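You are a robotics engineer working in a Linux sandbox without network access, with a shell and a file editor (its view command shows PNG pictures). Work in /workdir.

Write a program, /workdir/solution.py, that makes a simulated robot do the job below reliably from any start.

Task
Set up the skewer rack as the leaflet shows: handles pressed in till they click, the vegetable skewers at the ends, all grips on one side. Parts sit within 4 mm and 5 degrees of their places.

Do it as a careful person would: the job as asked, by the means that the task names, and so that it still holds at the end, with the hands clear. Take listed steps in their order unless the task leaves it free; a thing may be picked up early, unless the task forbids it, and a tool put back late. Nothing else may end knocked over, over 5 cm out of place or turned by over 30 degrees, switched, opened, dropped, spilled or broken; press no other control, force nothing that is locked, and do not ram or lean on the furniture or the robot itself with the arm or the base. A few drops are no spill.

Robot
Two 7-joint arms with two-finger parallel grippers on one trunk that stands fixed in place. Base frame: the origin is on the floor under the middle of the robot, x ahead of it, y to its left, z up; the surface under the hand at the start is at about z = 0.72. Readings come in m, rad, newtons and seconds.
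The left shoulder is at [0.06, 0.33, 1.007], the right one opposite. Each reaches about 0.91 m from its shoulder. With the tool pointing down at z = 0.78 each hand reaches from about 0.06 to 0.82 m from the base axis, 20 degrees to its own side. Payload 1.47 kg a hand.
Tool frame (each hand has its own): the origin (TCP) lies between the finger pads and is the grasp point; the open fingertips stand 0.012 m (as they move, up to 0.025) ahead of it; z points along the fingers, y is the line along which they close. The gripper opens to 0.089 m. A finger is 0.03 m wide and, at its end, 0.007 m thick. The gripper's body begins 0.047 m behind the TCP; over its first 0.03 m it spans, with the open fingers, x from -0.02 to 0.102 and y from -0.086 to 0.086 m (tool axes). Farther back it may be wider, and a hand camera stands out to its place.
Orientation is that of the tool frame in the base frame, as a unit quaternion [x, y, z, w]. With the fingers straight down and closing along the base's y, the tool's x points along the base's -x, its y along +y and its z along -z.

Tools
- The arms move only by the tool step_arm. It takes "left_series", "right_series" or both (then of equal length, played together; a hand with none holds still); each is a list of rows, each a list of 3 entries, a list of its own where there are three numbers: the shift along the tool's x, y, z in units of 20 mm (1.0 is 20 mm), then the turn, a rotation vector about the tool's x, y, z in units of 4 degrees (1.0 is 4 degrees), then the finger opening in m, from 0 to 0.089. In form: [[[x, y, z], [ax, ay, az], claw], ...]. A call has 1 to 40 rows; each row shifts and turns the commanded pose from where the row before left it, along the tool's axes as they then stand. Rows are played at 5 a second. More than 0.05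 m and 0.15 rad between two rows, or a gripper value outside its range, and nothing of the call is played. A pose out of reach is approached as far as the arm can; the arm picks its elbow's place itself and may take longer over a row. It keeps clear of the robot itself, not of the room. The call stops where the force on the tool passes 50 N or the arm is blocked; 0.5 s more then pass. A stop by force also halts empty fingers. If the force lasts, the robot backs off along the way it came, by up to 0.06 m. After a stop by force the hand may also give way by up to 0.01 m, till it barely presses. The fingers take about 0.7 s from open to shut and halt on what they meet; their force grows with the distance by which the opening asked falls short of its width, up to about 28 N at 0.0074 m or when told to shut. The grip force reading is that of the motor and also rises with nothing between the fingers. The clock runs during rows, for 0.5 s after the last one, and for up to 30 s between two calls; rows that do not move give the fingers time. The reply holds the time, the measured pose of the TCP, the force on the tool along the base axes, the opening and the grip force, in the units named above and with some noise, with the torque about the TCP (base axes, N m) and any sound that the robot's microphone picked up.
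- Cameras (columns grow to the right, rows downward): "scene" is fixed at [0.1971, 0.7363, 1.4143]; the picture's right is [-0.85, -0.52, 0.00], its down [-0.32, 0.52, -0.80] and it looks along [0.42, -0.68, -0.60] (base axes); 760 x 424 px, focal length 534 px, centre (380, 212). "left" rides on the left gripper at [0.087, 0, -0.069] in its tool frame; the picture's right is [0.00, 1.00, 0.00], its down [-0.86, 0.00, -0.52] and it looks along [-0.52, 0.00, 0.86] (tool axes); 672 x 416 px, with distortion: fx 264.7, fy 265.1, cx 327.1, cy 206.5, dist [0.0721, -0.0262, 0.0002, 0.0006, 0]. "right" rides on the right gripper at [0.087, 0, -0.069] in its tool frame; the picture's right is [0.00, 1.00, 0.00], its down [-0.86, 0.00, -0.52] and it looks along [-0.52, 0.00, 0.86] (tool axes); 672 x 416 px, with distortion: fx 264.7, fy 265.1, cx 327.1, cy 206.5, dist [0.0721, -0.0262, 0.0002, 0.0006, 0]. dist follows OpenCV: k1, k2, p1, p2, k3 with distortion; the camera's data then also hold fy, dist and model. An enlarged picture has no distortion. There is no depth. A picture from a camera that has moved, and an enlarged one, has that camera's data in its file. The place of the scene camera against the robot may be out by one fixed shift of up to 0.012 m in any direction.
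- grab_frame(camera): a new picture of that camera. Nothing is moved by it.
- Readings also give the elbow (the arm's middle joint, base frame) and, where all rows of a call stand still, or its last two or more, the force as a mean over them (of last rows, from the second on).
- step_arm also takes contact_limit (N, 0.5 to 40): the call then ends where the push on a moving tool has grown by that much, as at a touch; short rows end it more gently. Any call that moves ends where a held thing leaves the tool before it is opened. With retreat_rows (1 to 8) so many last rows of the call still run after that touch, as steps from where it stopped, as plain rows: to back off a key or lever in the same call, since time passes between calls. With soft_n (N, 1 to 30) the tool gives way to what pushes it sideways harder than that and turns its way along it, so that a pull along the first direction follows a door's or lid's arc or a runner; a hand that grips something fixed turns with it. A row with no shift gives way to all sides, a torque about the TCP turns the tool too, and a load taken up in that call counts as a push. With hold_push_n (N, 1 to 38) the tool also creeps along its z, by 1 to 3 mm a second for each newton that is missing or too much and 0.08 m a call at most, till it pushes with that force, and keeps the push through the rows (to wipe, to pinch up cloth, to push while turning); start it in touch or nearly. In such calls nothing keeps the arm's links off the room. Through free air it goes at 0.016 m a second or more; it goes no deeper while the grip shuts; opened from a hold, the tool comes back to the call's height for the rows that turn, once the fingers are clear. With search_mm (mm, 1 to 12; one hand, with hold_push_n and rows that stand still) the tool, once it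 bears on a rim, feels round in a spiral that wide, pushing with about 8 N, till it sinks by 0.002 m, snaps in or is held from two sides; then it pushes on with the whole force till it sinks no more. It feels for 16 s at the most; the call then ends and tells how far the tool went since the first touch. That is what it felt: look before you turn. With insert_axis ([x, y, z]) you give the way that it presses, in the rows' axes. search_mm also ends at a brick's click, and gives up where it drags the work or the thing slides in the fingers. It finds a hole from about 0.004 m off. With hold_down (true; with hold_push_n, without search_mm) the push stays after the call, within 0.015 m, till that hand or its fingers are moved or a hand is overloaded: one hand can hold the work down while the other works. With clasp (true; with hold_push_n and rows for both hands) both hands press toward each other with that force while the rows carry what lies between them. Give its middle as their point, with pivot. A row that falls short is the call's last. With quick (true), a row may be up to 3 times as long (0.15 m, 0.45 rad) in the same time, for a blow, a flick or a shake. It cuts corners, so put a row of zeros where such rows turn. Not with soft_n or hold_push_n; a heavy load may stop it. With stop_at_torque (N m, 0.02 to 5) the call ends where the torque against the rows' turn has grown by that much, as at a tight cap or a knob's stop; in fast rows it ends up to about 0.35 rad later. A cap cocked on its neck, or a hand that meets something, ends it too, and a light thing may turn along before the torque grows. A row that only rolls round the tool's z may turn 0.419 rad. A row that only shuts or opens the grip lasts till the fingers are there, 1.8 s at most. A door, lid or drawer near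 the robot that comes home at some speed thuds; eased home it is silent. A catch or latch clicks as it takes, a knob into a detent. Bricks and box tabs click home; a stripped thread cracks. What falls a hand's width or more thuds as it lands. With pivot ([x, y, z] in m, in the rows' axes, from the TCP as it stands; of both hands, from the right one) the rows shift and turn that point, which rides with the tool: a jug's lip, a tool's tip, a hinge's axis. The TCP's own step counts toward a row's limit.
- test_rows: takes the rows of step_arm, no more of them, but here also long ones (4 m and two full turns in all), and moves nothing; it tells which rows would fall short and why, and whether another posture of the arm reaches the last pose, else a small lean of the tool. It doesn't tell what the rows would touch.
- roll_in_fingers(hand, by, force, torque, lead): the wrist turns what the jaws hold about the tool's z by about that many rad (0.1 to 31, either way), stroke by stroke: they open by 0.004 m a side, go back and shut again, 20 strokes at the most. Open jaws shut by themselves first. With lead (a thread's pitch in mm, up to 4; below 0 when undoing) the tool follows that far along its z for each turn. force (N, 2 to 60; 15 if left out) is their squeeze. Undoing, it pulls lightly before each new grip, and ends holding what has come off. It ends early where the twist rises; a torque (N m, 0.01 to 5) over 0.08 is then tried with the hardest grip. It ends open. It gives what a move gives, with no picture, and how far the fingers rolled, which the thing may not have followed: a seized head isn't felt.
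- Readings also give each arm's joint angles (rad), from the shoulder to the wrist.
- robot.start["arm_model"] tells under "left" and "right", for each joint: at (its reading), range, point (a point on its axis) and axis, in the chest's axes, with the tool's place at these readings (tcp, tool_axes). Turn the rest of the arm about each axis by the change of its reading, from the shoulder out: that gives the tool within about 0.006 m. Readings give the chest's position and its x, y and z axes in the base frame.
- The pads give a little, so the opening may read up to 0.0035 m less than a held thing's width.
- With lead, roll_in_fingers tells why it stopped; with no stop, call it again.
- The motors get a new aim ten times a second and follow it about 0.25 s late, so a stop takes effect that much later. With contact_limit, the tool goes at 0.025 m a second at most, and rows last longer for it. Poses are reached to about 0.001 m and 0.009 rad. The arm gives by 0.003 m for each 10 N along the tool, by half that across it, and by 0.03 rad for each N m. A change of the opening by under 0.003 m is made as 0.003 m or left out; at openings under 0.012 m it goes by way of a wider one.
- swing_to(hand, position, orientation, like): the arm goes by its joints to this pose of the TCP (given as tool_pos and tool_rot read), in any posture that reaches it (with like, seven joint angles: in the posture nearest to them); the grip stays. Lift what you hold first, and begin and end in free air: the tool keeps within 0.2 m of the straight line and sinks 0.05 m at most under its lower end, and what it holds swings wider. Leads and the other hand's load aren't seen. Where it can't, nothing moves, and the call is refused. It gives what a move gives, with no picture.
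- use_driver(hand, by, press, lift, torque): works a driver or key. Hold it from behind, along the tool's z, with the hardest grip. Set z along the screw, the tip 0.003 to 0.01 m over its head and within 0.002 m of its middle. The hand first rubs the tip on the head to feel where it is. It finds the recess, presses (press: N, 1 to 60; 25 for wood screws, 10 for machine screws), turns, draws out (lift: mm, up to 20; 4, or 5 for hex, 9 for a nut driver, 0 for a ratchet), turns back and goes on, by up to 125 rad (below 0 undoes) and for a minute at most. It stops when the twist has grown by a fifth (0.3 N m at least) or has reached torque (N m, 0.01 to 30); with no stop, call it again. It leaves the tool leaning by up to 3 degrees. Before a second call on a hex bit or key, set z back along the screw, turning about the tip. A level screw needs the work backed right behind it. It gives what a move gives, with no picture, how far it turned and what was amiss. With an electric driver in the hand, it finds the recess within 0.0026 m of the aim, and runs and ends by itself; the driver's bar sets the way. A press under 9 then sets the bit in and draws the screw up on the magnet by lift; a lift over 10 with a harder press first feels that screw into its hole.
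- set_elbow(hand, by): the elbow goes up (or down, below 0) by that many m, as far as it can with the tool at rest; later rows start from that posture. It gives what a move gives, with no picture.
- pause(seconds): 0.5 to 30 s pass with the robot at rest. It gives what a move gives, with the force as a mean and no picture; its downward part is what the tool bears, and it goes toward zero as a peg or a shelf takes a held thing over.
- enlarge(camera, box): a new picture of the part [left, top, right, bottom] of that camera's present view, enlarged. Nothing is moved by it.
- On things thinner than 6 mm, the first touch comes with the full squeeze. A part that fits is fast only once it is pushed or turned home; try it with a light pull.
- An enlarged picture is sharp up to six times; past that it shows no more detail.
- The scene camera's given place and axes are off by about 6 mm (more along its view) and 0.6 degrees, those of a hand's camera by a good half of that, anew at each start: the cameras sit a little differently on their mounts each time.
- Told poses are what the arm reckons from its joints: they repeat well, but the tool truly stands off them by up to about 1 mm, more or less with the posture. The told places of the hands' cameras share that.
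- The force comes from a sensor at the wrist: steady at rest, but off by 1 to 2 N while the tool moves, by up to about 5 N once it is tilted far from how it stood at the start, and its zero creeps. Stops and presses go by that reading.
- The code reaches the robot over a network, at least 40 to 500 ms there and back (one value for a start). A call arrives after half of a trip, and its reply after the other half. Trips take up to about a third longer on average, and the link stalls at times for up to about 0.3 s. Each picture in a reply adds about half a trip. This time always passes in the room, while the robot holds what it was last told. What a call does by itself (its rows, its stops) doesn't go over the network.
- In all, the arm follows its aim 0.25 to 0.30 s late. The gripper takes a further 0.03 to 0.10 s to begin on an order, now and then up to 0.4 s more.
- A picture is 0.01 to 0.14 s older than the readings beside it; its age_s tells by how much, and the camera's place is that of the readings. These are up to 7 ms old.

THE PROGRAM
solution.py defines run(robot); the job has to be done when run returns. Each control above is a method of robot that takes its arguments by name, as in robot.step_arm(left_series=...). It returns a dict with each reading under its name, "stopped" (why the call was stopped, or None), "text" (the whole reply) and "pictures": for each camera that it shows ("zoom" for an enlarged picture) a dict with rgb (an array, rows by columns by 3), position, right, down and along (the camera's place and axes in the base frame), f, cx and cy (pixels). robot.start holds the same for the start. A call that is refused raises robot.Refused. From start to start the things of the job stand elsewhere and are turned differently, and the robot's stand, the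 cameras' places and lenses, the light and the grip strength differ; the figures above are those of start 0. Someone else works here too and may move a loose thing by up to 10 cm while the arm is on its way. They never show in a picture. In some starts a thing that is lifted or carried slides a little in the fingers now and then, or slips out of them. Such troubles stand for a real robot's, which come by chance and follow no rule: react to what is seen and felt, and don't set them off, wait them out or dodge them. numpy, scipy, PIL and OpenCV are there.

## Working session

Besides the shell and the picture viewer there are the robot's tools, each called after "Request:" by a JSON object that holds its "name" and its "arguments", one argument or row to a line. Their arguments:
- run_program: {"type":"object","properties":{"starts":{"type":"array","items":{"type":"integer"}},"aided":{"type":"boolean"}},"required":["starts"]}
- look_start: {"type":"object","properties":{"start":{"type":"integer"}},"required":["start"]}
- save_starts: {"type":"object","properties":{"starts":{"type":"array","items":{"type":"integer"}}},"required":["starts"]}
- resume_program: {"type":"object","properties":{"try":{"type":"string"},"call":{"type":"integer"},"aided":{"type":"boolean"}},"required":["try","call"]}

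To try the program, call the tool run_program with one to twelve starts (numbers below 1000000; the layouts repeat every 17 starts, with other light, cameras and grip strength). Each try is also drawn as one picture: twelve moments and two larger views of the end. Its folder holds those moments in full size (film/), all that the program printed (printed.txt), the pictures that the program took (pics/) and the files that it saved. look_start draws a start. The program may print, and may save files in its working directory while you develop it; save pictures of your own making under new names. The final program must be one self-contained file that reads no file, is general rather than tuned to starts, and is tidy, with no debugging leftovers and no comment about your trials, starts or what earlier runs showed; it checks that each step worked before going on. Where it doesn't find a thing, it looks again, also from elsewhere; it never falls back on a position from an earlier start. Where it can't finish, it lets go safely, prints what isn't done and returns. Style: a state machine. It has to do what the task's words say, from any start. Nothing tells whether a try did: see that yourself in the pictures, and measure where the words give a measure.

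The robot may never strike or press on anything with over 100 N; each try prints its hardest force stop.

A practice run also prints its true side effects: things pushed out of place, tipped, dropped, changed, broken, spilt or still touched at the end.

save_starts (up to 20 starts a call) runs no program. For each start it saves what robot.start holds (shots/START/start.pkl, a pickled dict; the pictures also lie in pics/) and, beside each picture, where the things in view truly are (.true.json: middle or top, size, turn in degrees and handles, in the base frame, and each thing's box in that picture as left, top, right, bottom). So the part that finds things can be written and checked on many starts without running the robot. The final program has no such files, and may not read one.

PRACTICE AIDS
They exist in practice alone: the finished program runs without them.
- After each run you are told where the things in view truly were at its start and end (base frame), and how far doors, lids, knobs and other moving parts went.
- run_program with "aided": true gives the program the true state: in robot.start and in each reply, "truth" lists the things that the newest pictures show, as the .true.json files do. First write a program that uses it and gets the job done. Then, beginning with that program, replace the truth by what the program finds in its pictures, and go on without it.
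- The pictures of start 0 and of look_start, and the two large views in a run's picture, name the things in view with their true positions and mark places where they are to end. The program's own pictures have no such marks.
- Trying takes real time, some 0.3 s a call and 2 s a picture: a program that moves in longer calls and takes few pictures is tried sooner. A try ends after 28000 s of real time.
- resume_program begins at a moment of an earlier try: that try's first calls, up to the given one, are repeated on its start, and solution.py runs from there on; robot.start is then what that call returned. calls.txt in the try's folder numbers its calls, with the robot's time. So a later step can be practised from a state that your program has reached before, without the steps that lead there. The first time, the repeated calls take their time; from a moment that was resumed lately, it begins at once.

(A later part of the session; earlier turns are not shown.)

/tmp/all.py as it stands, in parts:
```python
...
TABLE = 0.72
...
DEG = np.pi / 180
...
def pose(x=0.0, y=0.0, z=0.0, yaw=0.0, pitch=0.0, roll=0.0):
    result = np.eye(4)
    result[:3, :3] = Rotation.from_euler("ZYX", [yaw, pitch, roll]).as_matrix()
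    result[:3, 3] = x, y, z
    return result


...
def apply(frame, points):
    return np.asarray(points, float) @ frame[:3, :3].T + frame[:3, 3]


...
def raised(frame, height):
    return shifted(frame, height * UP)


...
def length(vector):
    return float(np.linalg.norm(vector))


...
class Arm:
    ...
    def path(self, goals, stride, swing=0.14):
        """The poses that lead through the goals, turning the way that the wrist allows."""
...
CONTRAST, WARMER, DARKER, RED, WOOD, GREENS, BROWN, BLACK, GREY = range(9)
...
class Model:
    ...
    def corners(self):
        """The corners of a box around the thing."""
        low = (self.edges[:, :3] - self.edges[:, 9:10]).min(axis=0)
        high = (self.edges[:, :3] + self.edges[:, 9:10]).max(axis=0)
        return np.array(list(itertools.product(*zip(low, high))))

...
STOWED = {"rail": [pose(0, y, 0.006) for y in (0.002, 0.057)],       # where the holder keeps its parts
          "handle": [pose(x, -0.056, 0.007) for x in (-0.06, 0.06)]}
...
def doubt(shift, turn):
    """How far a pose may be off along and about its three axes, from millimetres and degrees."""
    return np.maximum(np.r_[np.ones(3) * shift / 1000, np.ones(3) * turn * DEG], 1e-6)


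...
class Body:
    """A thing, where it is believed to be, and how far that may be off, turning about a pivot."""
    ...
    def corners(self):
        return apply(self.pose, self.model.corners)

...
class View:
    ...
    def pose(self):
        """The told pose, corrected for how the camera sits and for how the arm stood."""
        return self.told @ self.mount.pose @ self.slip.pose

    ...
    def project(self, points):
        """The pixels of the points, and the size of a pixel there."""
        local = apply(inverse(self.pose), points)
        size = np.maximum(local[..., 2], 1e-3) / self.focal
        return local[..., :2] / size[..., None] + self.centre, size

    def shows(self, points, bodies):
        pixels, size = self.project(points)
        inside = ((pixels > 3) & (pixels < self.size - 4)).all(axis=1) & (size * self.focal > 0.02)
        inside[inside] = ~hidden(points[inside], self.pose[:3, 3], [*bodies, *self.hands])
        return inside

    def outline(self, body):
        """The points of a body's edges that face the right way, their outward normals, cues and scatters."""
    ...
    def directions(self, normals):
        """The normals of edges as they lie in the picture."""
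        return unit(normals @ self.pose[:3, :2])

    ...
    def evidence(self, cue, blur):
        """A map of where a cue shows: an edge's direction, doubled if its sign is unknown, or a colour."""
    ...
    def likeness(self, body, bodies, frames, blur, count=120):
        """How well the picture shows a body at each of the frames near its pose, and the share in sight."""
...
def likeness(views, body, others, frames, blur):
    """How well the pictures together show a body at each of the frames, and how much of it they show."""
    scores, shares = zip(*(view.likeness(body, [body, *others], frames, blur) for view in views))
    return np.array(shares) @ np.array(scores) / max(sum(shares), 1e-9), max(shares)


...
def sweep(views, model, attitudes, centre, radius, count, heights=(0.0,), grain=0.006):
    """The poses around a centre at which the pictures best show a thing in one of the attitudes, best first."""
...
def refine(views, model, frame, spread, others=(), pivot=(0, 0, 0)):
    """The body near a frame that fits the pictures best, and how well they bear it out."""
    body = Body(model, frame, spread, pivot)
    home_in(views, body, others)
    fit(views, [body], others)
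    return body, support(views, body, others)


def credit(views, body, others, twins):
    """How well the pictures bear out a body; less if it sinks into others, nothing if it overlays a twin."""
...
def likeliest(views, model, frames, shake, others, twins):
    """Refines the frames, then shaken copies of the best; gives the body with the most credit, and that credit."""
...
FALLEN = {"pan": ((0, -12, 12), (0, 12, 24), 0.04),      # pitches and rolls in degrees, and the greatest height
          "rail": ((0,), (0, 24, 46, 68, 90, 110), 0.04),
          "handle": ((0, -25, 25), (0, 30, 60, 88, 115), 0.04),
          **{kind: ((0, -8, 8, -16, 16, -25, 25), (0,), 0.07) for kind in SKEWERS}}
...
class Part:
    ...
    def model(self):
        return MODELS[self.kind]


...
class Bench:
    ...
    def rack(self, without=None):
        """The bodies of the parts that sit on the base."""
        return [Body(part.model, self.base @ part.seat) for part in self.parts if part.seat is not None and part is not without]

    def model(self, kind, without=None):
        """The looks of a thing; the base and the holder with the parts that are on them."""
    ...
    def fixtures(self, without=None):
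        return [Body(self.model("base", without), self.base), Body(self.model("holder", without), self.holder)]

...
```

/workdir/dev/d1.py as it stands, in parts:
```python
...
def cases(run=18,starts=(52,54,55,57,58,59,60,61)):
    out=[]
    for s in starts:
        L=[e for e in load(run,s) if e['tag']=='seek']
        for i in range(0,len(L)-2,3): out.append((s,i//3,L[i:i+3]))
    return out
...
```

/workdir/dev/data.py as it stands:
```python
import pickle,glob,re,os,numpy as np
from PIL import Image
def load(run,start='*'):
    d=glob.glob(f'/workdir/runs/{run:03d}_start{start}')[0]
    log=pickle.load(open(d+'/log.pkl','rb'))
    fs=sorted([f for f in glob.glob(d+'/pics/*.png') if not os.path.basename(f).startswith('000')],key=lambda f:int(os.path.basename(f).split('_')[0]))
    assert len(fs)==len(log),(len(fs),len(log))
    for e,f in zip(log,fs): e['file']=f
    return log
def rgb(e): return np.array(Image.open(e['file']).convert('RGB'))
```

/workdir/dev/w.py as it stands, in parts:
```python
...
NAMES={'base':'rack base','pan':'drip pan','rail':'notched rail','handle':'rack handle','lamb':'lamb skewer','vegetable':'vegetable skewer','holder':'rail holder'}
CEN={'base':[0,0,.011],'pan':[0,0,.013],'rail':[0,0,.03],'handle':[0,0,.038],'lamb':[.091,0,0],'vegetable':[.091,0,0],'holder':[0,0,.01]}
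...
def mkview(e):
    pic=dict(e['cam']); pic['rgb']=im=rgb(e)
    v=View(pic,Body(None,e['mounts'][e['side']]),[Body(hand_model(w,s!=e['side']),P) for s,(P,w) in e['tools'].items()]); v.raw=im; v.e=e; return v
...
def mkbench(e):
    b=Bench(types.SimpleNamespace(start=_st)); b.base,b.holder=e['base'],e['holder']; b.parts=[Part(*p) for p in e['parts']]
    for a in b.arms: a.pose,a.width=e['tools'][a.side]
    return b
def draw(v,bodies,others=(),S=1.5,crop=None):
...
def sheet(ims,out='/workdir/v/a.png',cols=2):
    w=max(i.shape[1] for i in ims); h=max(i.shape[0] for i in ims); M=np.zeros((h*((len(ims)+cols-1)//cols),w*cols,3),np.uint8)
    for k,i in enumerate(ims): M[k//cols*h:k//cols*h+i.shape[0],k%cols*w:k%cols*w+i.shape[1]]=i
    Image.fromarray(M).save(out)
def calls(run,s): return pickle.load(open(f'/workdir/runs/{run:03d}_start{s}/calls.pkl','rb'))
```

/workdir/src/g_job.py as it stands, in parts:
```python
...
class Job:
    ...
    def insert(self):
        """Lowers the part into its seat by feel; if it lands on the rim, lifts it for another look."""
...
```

View /workdir/v/a.png

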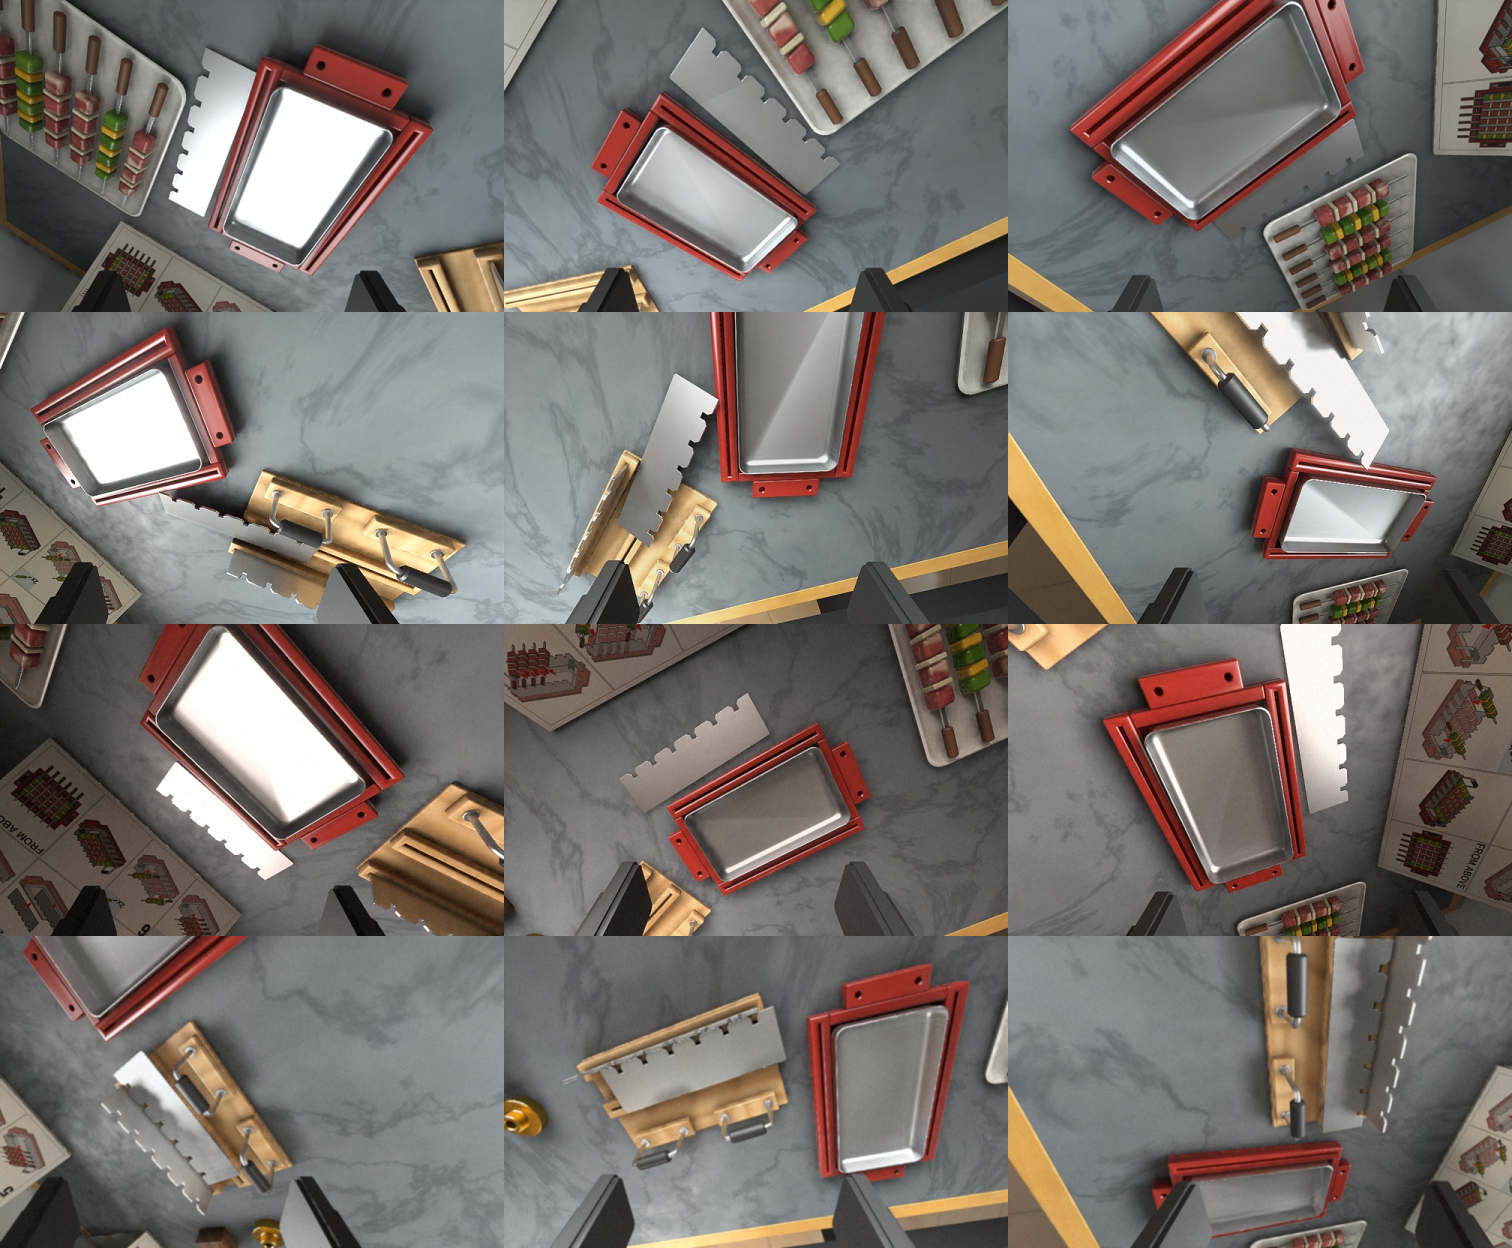

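```bash
cd /workdir && cat dev/d1.py | cut -c1-240; echo ------; cat dev/d4.py | cut -c1-240; echo -----; cat dev/inj_data.py | cut -c1-240
```

```text
import sys; sys.path.insert(0,'/workdir/dev')
from w import *
def cases(run=18,starts=(52,54,55,57,58,59,60,61)):
    out=[]
    for s in starts:
        L=[e for e in load(run,s) if e['tag']=='seek']
        for i in range(0,len(L)-2,3): out.append((s,i//3,L[i:i+3]))
    return out
if __name__=='__main__':
    ims=[]
    for s,i,E in cases():
        if E[0]['kind'] in sys.argv[1].split(','):
            v=mkview(E[1]); c=v.project(E[1]['where'][None])[0][0].astype(int); x=np.clip(c[0]-150,0,372); y=np.clip(c[1]-110,0,196)
            im=v.raw[y:y+220,x:x+300].copy(); cv2.putText(im,f"{s}/{i} {E[0]['kind']}",(3,14),0,0.5,(255,255,0),2); ims.append(im)
    sheet(ims[:25],cols=5)
------
import sys; sys.path.insert(0,'/workdir/dev')
from w import *
from d1 import cases
R=pickle.load(open(sys.argv[1],'rb')); want=[tuple(map(int,a.split('/'))) for a in sys.argv[2:]]; ims=[]
for s,i,E in cases():
    if (s,i) in want:
        V=[mkview(e) for e in E]; P=max((r for r in R[s,i] if not r[3]),key=lambda r:r[0])[2]; b=Body(MODELS[E[0]['kind']],P)
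        print(s,i,[(unit(v.pose[:3,3]-P[:3,3])*100).round().tolist() for v in V])
        for v in V:
            S=2.5 if E[0]['kind']=='handle' else 1.3; im=draw(v,[b],S=S); c=(v.project(b.corners().mean(0)[None])[0][0]*S).astype(int); im=np.pad(im,((150,150),(150,150),(0,0)))
            ims.append(im[max(c[1],0)+25:max(c[1],0)+275,max(c[0],0)+25:max(c[0],0)+275])
sheet(ims,cols=6)
-----


# ---- drop data collection
import random as _rnd
def _inject(job,tap):
    rng=_rnd.Random(int(tap.start['left_tool_pos'][0]*1e4+tap.start['right_tool_pos'][1]*1e4))
    mode=rng.choice(['early','early','late'])
    drops={'early':['rail','handle','lamb']+(['pan'] if rng.random()<0.5 else []),'late':['handle','lamb','vegetable']}[mode]; print('MODE',mode,drops)
    carry0=Job.carry; count=collections.Counter()
    def carry(self):
        if self.part.kind not in drops: return carry0(self)
        self.now='carry'; w=self.worker; b=self.bench; part=self.part
        self.post_watcher(); w.go(raised(w.pose,0.03),stride=0.015)
        rows=w.rows(w.route(self.aim())[:-1],0.03); n=len(rows); u=rng.random()
        if u<0.8:
            k=max(1,int(n*u/0.8)); rows=rows[:k+2]
            for r in rows[k:]: r[2]=self.handling.thickness+0.012
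            w.opening=self.handling.thickness+0.012; w.play(rows)
        else:
            w.play(rows); w.go(self.aim(self.handling.mouth+HOVER)); w.grip(self.handling.thickness+0.012)
        tap.pause(seconds=1.0)
        where=apply(w.pose@self.held,part.model.corners.mean(axis=0)); where[2]=TABLE+0.02
        print('DROPPED',part.kind,'u %.2f'%u,'at',where.round(3).tolist())
        self.now='seek'; w.cargo=[]; w.rise(0.11) if w.pose[2,3]<CLEAR_HEIGHT+0.06 else None
        arm=b.left if where[1]>-0.05 else b.right; seen={}
        for twist,lean in ((-110,0),(0,20),(110,0)):
            b.look_down(arm,where,0.32,twist*DEG,lean*DEG); tap.log[-1]['where']=where; tap.log[-1]['origin']=part.pose
            for t in tap.truth:
                if _NAMES[part.kind] in t['name'] and (t['tilt'] or part.kind=='pan'): seen[tuple(t['centre'])]=t
        print('   LIES',[(t['centre'],t['yaw'],t['tilt']) for t in seen.values()])
        self.take(None); b.parts.remove(part); self.steps.remove(self.todo[0]); self.part=None; count[part.kind]+=1
        if mode=='early' and count['lamb']==2: return self.finish
        return self.survey
    Job.carry=carry
_judge=lambda *a:None
```

```bash
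cd /workdir && python dev/d1.py rail,handle
```

```text
(no output)
```

View /workdir/v/a.png

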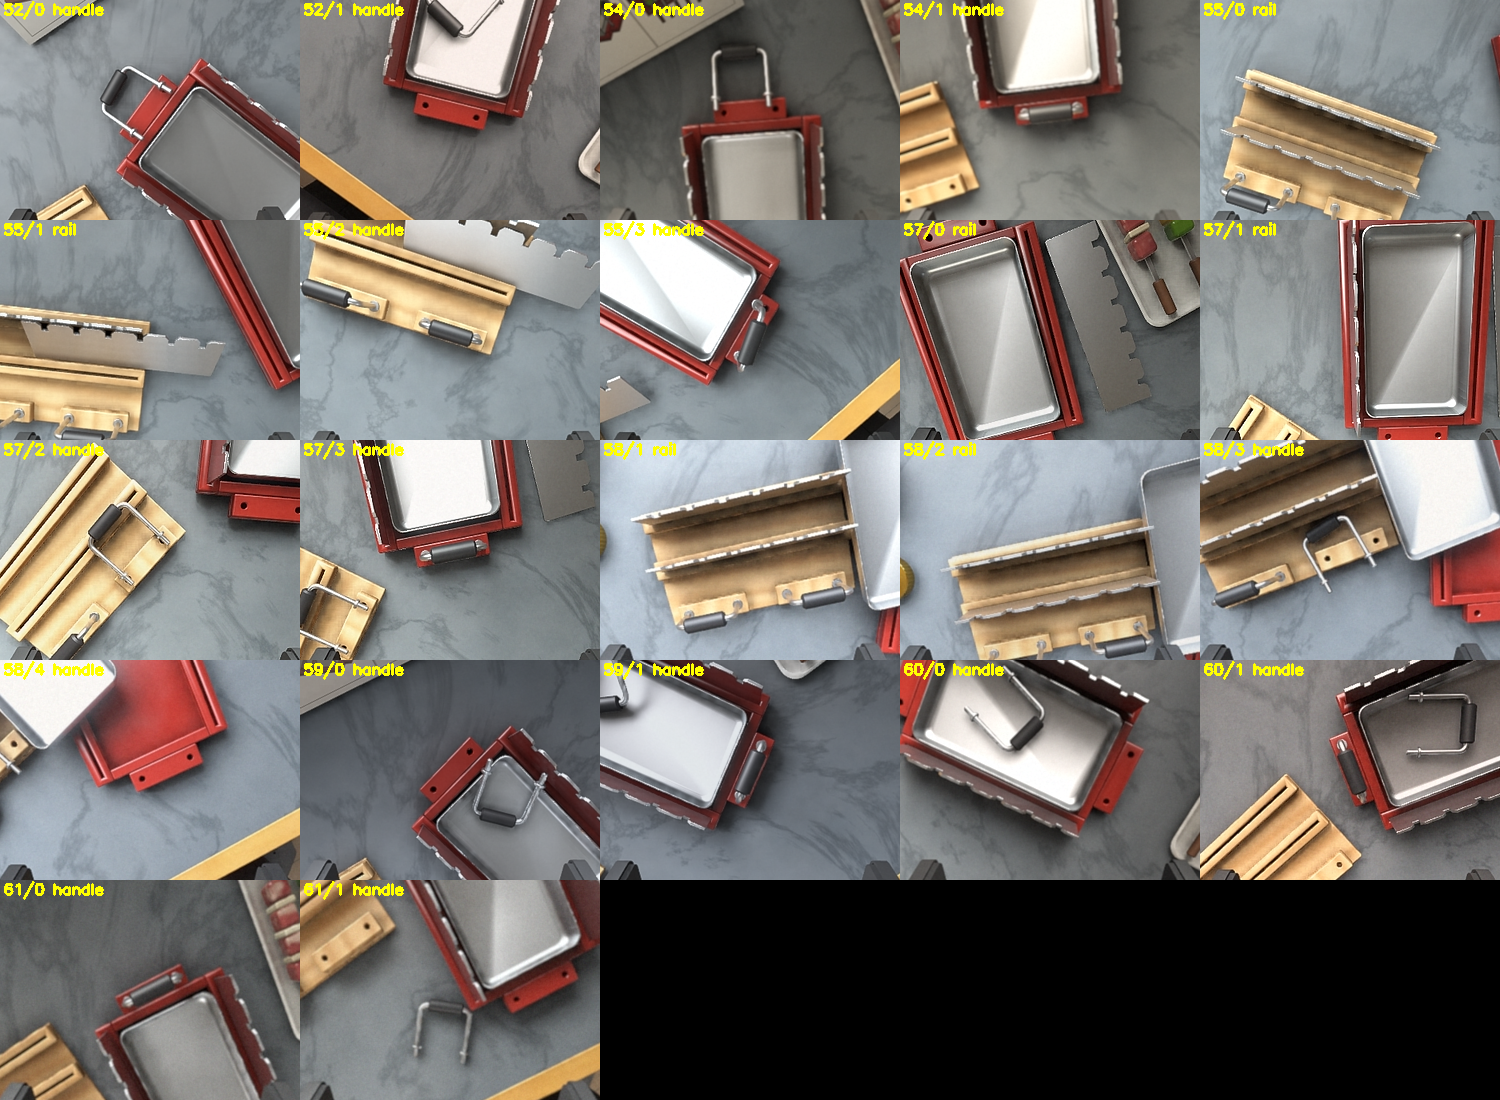

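```bash
cd /workdir && cat > dev/e1.py <<'E'
import sys,copy,time; sys.path.insert(0,'/workdir/dev')
from w import *
from d1 import cases
def all_cases(kinds):
    out=[(18,s,i,E,E[0]['where']) for s,i,E in cases() if E[0]['kind'] in kinds and (s,i) not in((55,1),(55,2),(55,3),(58,2),(58,3),(58,4),(57,3),(60,1),(59,1))]
    if 'rail' in kinds:
        for s in (55,57,60,61):
            L=load(19,s); E=[e for e in L if e['tag']=='seek' and e.get('kind')=='rail'][:3]; out.append((19,s,0,E,E[0]['last_seen']))
    return out
def setup(E):
    b=mkbench(E[0]); k=E[0]['kind']; part=[p for p in b.parts if p.kind==k and p.slot is None and p.seat is None][0]
    T={tuple(t['centre']):t for e in E for t in e['truth'] if NAMES[k] in t['name']}
    known=[apply(p.pose if p.seat is None else b.base@p.seat,CEN[k]) for p in b.parts if p.kind==k and p is not part and (p.slot is not None or p.seat is not None)]
    T=[t for t in T.values() if all(length(t['centre']-c)>0.008 for c in known)]
    return b,part,T,[mkview(e) for e in E]
def err(P,k,T): 
    if not T: return 'no truth'
    t=min(T,key=lambda t:length(apply(P,CEN[k])-t['centre'])); return '%3.0fmm tilt %3.0f/%3d'%(1e3*length(apply(P,CEN[k])-t['centre']),np.degrees(np.arccos(P[2,2].clip(-1,1))),t['tilt'])
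if __name__=='__main__':
  for run,s,i,E,where in all_cases(sys.argv[1].split(',')):
    b,part,T,V=setup(E); k=part.kind; fx=b.fixtures()
    homes=[b.holder@sl for sl in STOWED[k] if not any(p.slot is not None and np.allclose(p.slot,sl) for p in b.parts)]+[b.base@E[0]['seat']]
    out=[]
    for h in homes:
        body,sc=refine(V,part.model,h,doubt((2,1,2),(3,0.5,0.7)),fx); out.append('%.2f/%.2f %s'%(sc,credit(V,body,fx,[]),err(body.pose,k,T)))
    print(run,s,i,k,' | '.join(out))
E
python dev/e1.py rail,handle
```

```text
18 52 0 handle 0.09/0.16 250mm tilt   0/118 | 0.21/0.25  33mm tilt   0/118
18 52 1 handle 0.03/0.21 335mm tilt   1/ 88 | 0.12/0.20 217mm tilt   1/ 88 | 0.27/0.19 131mm tilt  11/ 88
18 54 0 handle 0.02/0.21 410mm tilt   0/107 | 0.24/0.20  50mm tilt   2/107
18 54 1 handle 0.09/0.19 300mm tilt   2/  0 | 0.22/0.20 182mm tilt   1/  0 | 0.46/0.41   2mm tilt   0/  0
18 55 0 rail 0.60/0.52   1mm tilt   1/  0 | 0.00/0.11 353mm tilt   0/  0
18 57 0 rail 0.09/0.14 403mm tilt   3/ 90 | 0.19/0.23  71mm tilt   1/ 90
18 57 1 rail 0.24/0.16 253mm tilt   3/  4 | 0.10/0.11 257mm tilt   7/  4 | 0.52/0.53   1mm tilt   4/  4
18 57 2 handle 0.10/0.20  40mm tilt   4/ 88 | 0.19/0.21 343mm tilt   1/ 88
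18 58 1 rail 0.58/0.51   1mm tilt   3/  4 | -0.00/0.09 319mm tilt   1/  4
18 59 0 handle 0.19/0.23 270mm tilt   2/113 | 0.19/0.17  74mm tilt   6/113
18 60 0 handle 0.21/0.22 234mm tilt  15/ 88 | 0.18/0.16 145mm tilt   5/ 88
18 61 0 handle 0.19/0.17 203mm tilt   4/  0 | 0.58/0.51   2mm tilt   1/  0
18 61 1 handle 0.16/0.16 212mm tilt   0/ 88 | 0.04/0.08 153mm tilt   2/ 88 | 0.27/0.21 133mm tilt   2/ 88
19 55 0 rail 0.77/0.16 401mm tilt   3/ 90 | 0.25/0.16  58mm tilt   2/ 90
19 57 0 rail 0.16/0.13 129mm tilt  10/ 66 | 0.22/0.18 247mm tilt   1/ 66
19 60 0 rail 0.31/0.17 311mm tilt   6/ 90 | 0.29/0.17  85mm tilt   3/ 90
19 61 0 rail 0.10/0.07  34mm tilt   4/ 90 | 0.03/0.09 310mm tilt   3/ 90
```

```bash
cd /workdir && cat > dev/e2.py <<'E'
import sys; sys.path.insert(0,'/workdir/dev')
from e1 import *
def masked(view,bodies,mode):
    v=copy.copy(view); v.cache={}; keep=np.ones(view.rgb.shape[:2],np.float32)
    if 'e' in mode:
        for body in bodies:
            P,N,_,_=view.outline(body); ok=view.shows(P,bodies); px,size=view.project(P[ok]); d=view.directions(N[ok])[:,::-1]*(1,-1)*0.005/size[:,None]
            if ok.any(): cv2.polylines(keep,np.stack([px-d,px+d],1).round().astype(np.int32),False,0,5)
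    if 'c' in mode:
        warm=np.maximum(view.evidence(RED,0),view.evidence(WOOD,0))[...,0]
        keep*=1-cv2.erode(warm,np.ones((5,5)))
    if 'g' in mode:
        keep*=cv2.dilate(np.maximum(view.evidence(GREY,0),view.evidence(BLACK,0))[...,0],np.ones((5,5)))
    v.slopes=view.slopes*keep[...,None]; return v
if __name__=='__main__':
  for run,s,i,E,where in all_cases(sys.argv[1].split(',')):
    b,part,T,V=setup(E); k=part.kind; fx=b.fixtures(); model=part.model
    if not T or min(t['tilt'] for t in T)<10: continue
    pitches,rolls,top=FALLEN[k]; rolls=rolls[1:]
    turns=[pose(pitch=p*DEG,roll=r*DEG) for p,r in itertools.product(pitches,rolls)]; att=[raised(t,-apply(t,model.corners)[:,2].min()) for t in turns]; out=[]
    for mode in sys.argv[2].split(','):
        W=[masked(v,fx,mode) for v in V]; F=sweep(W,model,att,np.r_[where[:2],TABLE],0.15,12,np.arange(0,top,1.7*0.008),0.008)
        d=[length(apply(f,CEN[k])-T[0]['centre']) for f in F]; r=[j for j,x in enumerate(d) if x<0.018]
        o='%s rank %s'%(mode,r[:3])
        if len(sys.argv)>3:
            body,sc=likeliest(W if sys.argv[3]=='m' else V,model,F,doubt(3,(20,10,4)),fx,[]); o+=' %.2f %s'%(sc,err(body.pose,k,T))
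        out.append(o)
    print(run,s,i,k,' | '.join(out),flush=True)
E
(python dev/e2.py rail -,e,c,ec,eg > /tmp/r.txt &  python dev/e2.py handle -,e,c,ec > /tmp/h.txt; wait); cat /tmp/r.txt /tmp/h.txt
```

```text
18 57 0 rail - rank [] | e rank [9] | c rank [] | ec rank [6] | eg rank [3]
19 55 0 rail - rank [0] | e rank [0] | c rank [0] | ec rank [0] | eg rank [0]
19 57 0 rail - rank [] | e rank [] | c rank [] | ec rank [] | eg rank []
19 60 0 rail - rank [] | e rank [] | c rank [] | ec rank [] | eg rank []
19 61 0 rail - rank [10] | e rank [] | c rank [11] | ec rank [] | eg rank []
18 52 0 handle - rank [0, 1, 2] | e rank [0, 1, 2] | c rank [1, 2, 3] | ec rank [1, 2, 3]
18 52 1 handle - rank [0, 1] | e rank [0, 2, 7] | c rank [0, 1] | ec rank [0, 2, 11]
18 54 0 handle - rank [0, 1, 2] | e rank [0, 1, 2] | c rank [0, 1, 2] | ec rank [0, 1, 2]
18 57 2 handle - rank [4, 9] | e rank [] | c rank [1, 5, 7] | ec rank []
18 59 0 handle - rank [0, 1, 2] | e rank [0, 1, 2] | c rank [0, 1, 2] | ec rank [0, 1, 2]
18 60 0 handle - rank [0] | e rank [0] | c rank [0] | ec rank [0]
```

```bash
cd /workdir && cat > /tmp/c.py <<'E'
import sys; sys.path.insert(0,'/workdir/dev')
from e2 import *
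ims=[]
for run,s,i,E,where in all_cases(['rail']):
    if (run,s) not in((19,60),(19,57),(19,61)): continue
    b,part,T,V=setup(E); k=part.kind; fx=b.fixtures(); model=part.model; t=T[0]
    best=max((refine(V,model,pose(*t['centre'],t['yaw']*DEG+f)@pose(roll=g*t['tilt']*DEG)@pose(z=-0.03),doubt(2,(5,8,3)),fx,model.middle) for f in(0,np.pi) for g in(1,-1)),key=lambda r:r[1]); B=best[0]
    print(s,'true support %.2f credit %.2f'%(best[1],credit(V,B,fx,[])),'rpy',Rotation.from_matrix(B.pose[:3,:3]).as_euler('ZYX',True),'low %.3f'%(B.corners()[:,2].min()-TABLE))
    W=[masked(v,fx,'eg') for v in V]
    pitches,rolls,top=FALLEN[k]; turns=[pose(pitch=p*DEG,roll=r*DEG) for p,r in itertools.product(pitches,rolls[1:])]; att=[raised(t,-apply(t,model.corners)[:,2].min()) for t in turns]
    F=sweep(W,model,att,np.r_[where[:2],TABLE],0.15,12,np.arange(0,top,1.7*0.008),0.008)
    for bl in (0.0067,0.003):
      sc=lambda P:[round(float(v.likeness(Body(model,P),[],P[None],bl,count=60)[0][0]),2) for v in W]
      print('  ',bl,'true',sc(B.pose),'top',sc(F[0]),sc(F[11]))
    for v in V: ims.append(cv2.resize(draw(v,[B,Body(model,F[0]),Body(model,F[1])],S=1),(504,312)))
sheet(ims,cols=3)
E
python /tmp/c.py
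```

```text
57 true support 0.66 credit 0.66 rpy [-48.5   3.1  65.8] low -0.000
   0.0067 true [0.21, 0.3, 0.3] top [0.21, 0.07, 0.74] [0.03, 0.16, 0.76]
   0.003 true [0.3, 0.43, 0.5] top [0.13, 0.05, 0.54] [0.02, 0.11, 0.6]
60 true support 0.71 credit 0.67 rpy [93.8  0.1 89.6] low -0.000
   0.0067 true [0.36, 0.31, 0.3] top [-0.11, 0.04, -0.17] [-0.04, 0.21, -0.17]
   0.003 true [0.57, 0.51, 0.48] top [-0.06, -0.02, 0.01] [0.04, 0.16, -0.11]
61 true support 0.69 credit 0.44 rpy [-83.4   0.5 -92.3] low 0.017
   0.0067 true [0.32, 0.19, 0.36] top [0.64, 0.07, 0.12] [0.41, 0.08, 0.15]
   0.003 true [0.29, 0.18, 0.34] top [0.54, 0.1, 0.04] [0.29, 0.02, 0.1]
```

View /workdir/v/a.png

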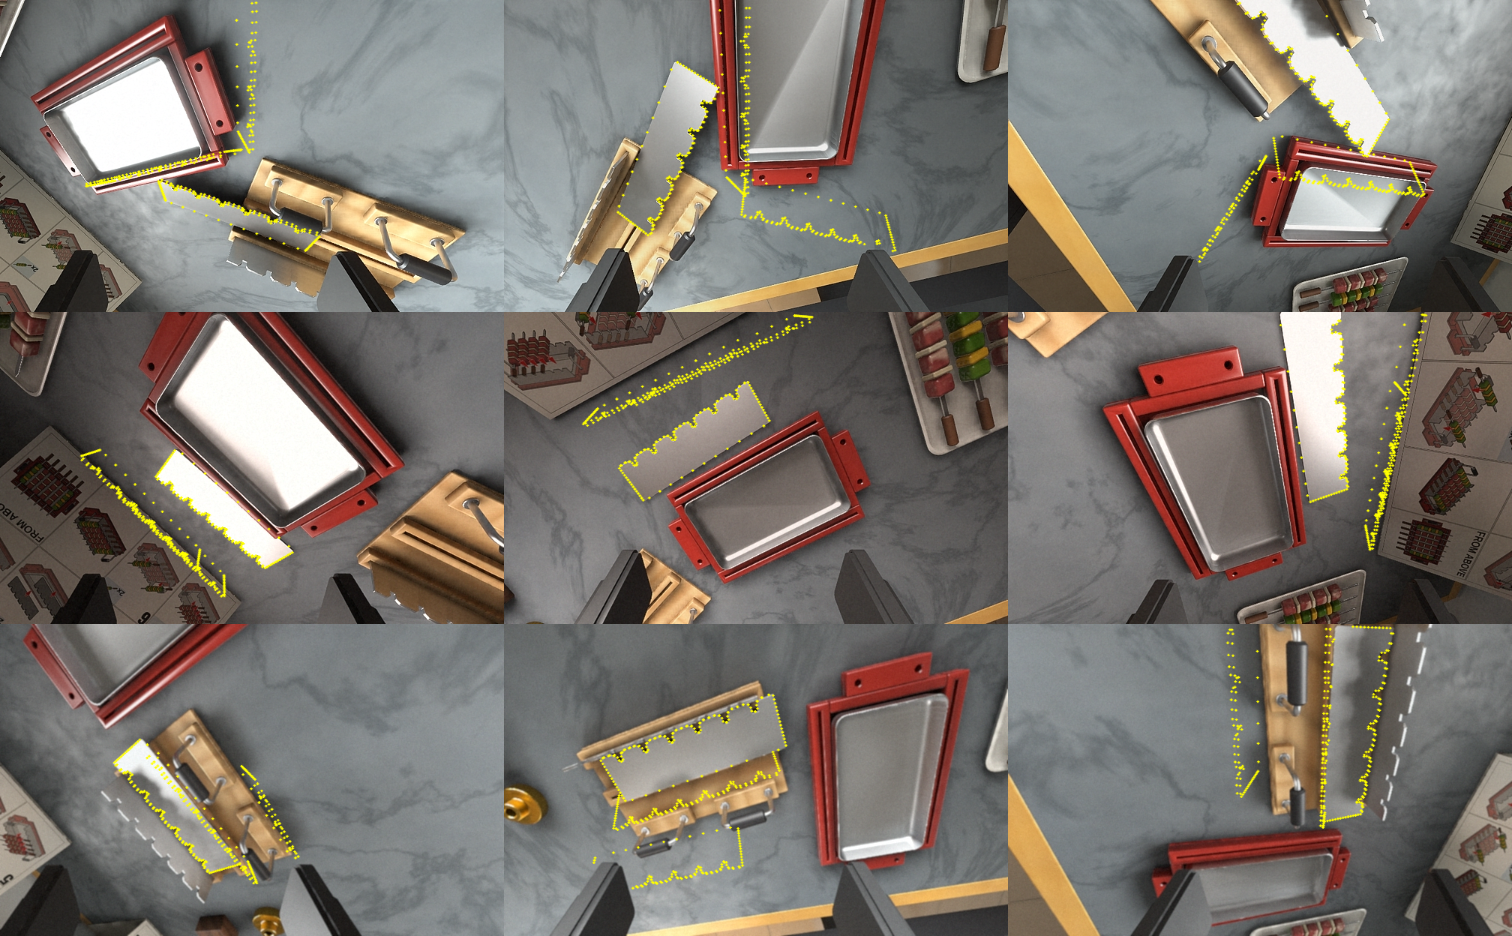

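```bash
cd /workdir && cat > dev/e3.py <<'E'
import sys; sys.path.insert(0,'/workdir/dev')
from e2 import *
for run,s,i,E,where in all_cases(sys.argv[1].split(',')):
    b,part,T,V=setup(E); k=part.kind; fx=b.fixtures(); model=part.model
    if not T or min(t['tilt'] for t in T)<10: continue
    pitches,rolls,top=FALLEN[k]; rolls=rolls[1:]
    turns=[pose(pitch=p*DEG,roll=r*DEG) for p,r in itertools.product(pitches,rolls)]; att=[raised(t,-apply(t,model.corners)[:,2].min()) for t in turns]; out=[]
    twins=[Body(p.model,p.pose) for p in b.parts if p.slot is not None and p.kind==k]+[x for x in b.rack() if x.model is model]
    for mode in sys.argv[2].split(','):
        t0=time.process_time()
        W=[masked(v,fx,mode) for v in V]; n=max(2,25//len(att)); F=[f for a in att for f in sweep(W,model,[a],np.r_[where[:2],TABLE],0.15,n,np.arange(0,top,1.7*0.008),0.008)]
        d=[length(apply(f,CEN[k])-T[0]['centre']) for f in F]; r=[(j//n,j%n) for j,x in enumerate(d) if x<0.018]
        o='%s rank %s'%(mode,r[:3]); t1=time.process_time()
        body,sc=likeliest(V,model,F,doubt(3,(20,10,4)),fx,twins); o+=' %.2f %s (%.0f+%.0fs)'%(sc,err(body.pose,k,T),t1-t0,time.process_time()-t1)
        out.append(o)
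    print(run,s,i,k,' | '.join(out),flush=True)
E
(python dev/e3.py rail -,eg > /tmp/r.txt &  python dev/e3.py handle - > /tmp/h.txt; wait); cat /tmp/r.txt /tmp/h.txt
```

```text
18 57 0 rail - rank [(2, 0), (3, 0), (4, 2)] 0.75   1mm tilt  88/ 90 (6+12s) | eg rank [(2, 0), (3, 0), (3, 2)] 0.75   1mm tilt  88/ 90 (6+12s)
19 55 0 rail - rank [(2, 0), (2, 3), (3, 0)] 0.70   1mm tilt  89/ 90 (6+12s) | eg rank [(2, 0), (2, 1), (3, 0)] 0.70   1mm tilt  89/ 90 (6+11s)
19 57 0 rail - rank [] 0.41 235mm tilt  48/ 66 (7+11s) | eg rank [(2, 0), (3, 1)] 0.66   1mm tilt  66/ 66 (6+11s)
19 60 0 rail - rank [(2, 2), (3, 1), (3, 2)] 0.68   1mm tilt  89/ 90 (6+11s) | eg rank [(2, 0), (2, 2), (3, 0)] 0.68   1mm tilt  89/ 90 (5+11s)
19 61 0 rail - rank [(1, 1), (2, 0), (2, 1)] 0.48   2mm tilt  87/ 90 (5+10s) | eg rank [(1, 0), (2, 0), (2, 1)] 0.51   3mm tilt  91/ 90 (6+10s)
18 52 0 handle - rank [(0, 1), (1, 0), (2, 0)] 0.45  11mm tilt 134/118 (8+10s)
18 52 1 handle - rank [(1, 0), (1, 1), (2, 0)] 0.66   1mm tilt  88/ 88 (8+10s)
18 54 0 handle - rank [(1, 0), (1, 1), (2, 0)] 0.49   6mm tilt 110/107 (7+10s)
18 57 2 handle - rank [(1, 0), (2, 0), (3, 1)] 0.44  19mm tilt  98/ 88 (8+10s)
18 59 0 handle - rank [(0, 0), (1, 0), (1, 1)] 0.67   1mm tilt 113/113 (8+11s)
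18 60 0 handle - rank [(2, 0)] 0.57   1mm tilt  87/ 88 (8+10s)
```

```bash
cd /workdir && rm -rf src_v3 && cp -r src src_v3 && cat dev/sub.py && cat > /tmp/a2.py <<'E'
import pickle,re,sys,glob,collections
W=collections.defaultdict(list)
for d in glob.glob('/workdir/runs/01[46]_*'):
    C=pickle.load(open(d+'/calls.pkl','rb')); kind=None
    for l in open(d+'/out.txt'):
        if l.startswith('approach t'): kind=l.split()[-1]
        m=re.match(r'  grasp t=\d+ call (\d+)',l)
        if m:
            i=int(m[1]); side='left' if 'left_series' in C[i][1] else 'right'; f0=C[i-2][2][side+'_wrist_force'][2] if side+'_wrist_force' in C[i-2][2] else None
            own=[r for n,k,r in C[i:i+12] if n=='step_arm' and side+'_series' in k]; z0=own[2][side+'_tool_pos'][2]
            up=[r for r in own[2:] if r[side+'_tool_pos'][2]>z0+0.02]
            if up and f0 is not None: W[kind].append(round(up[0][side+'_wrist_force'][2]-f0,1))
for k,v in W.items(): print(k,len(v),min(v),sorted(v)[len(v)//2],max(v))
E
python /tmp/a2.py
```

```text
def sub(f,a,b):
    f='/workdir/'+f
    s=open(f).read(); assert s.count(a)==1,(f,a,s.count(a)); open(f,'w').write(s.replace(a,b))
pan 22 -2.4 -1.9 -1.4
rail 44 -3.5 -2.9 -2.2
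handle 42 -1.1 -0.6 -0.2
lamb 85 -1.4 -0.9 0.0
vegetable 42 -1.1 -0.8 -0.2
```

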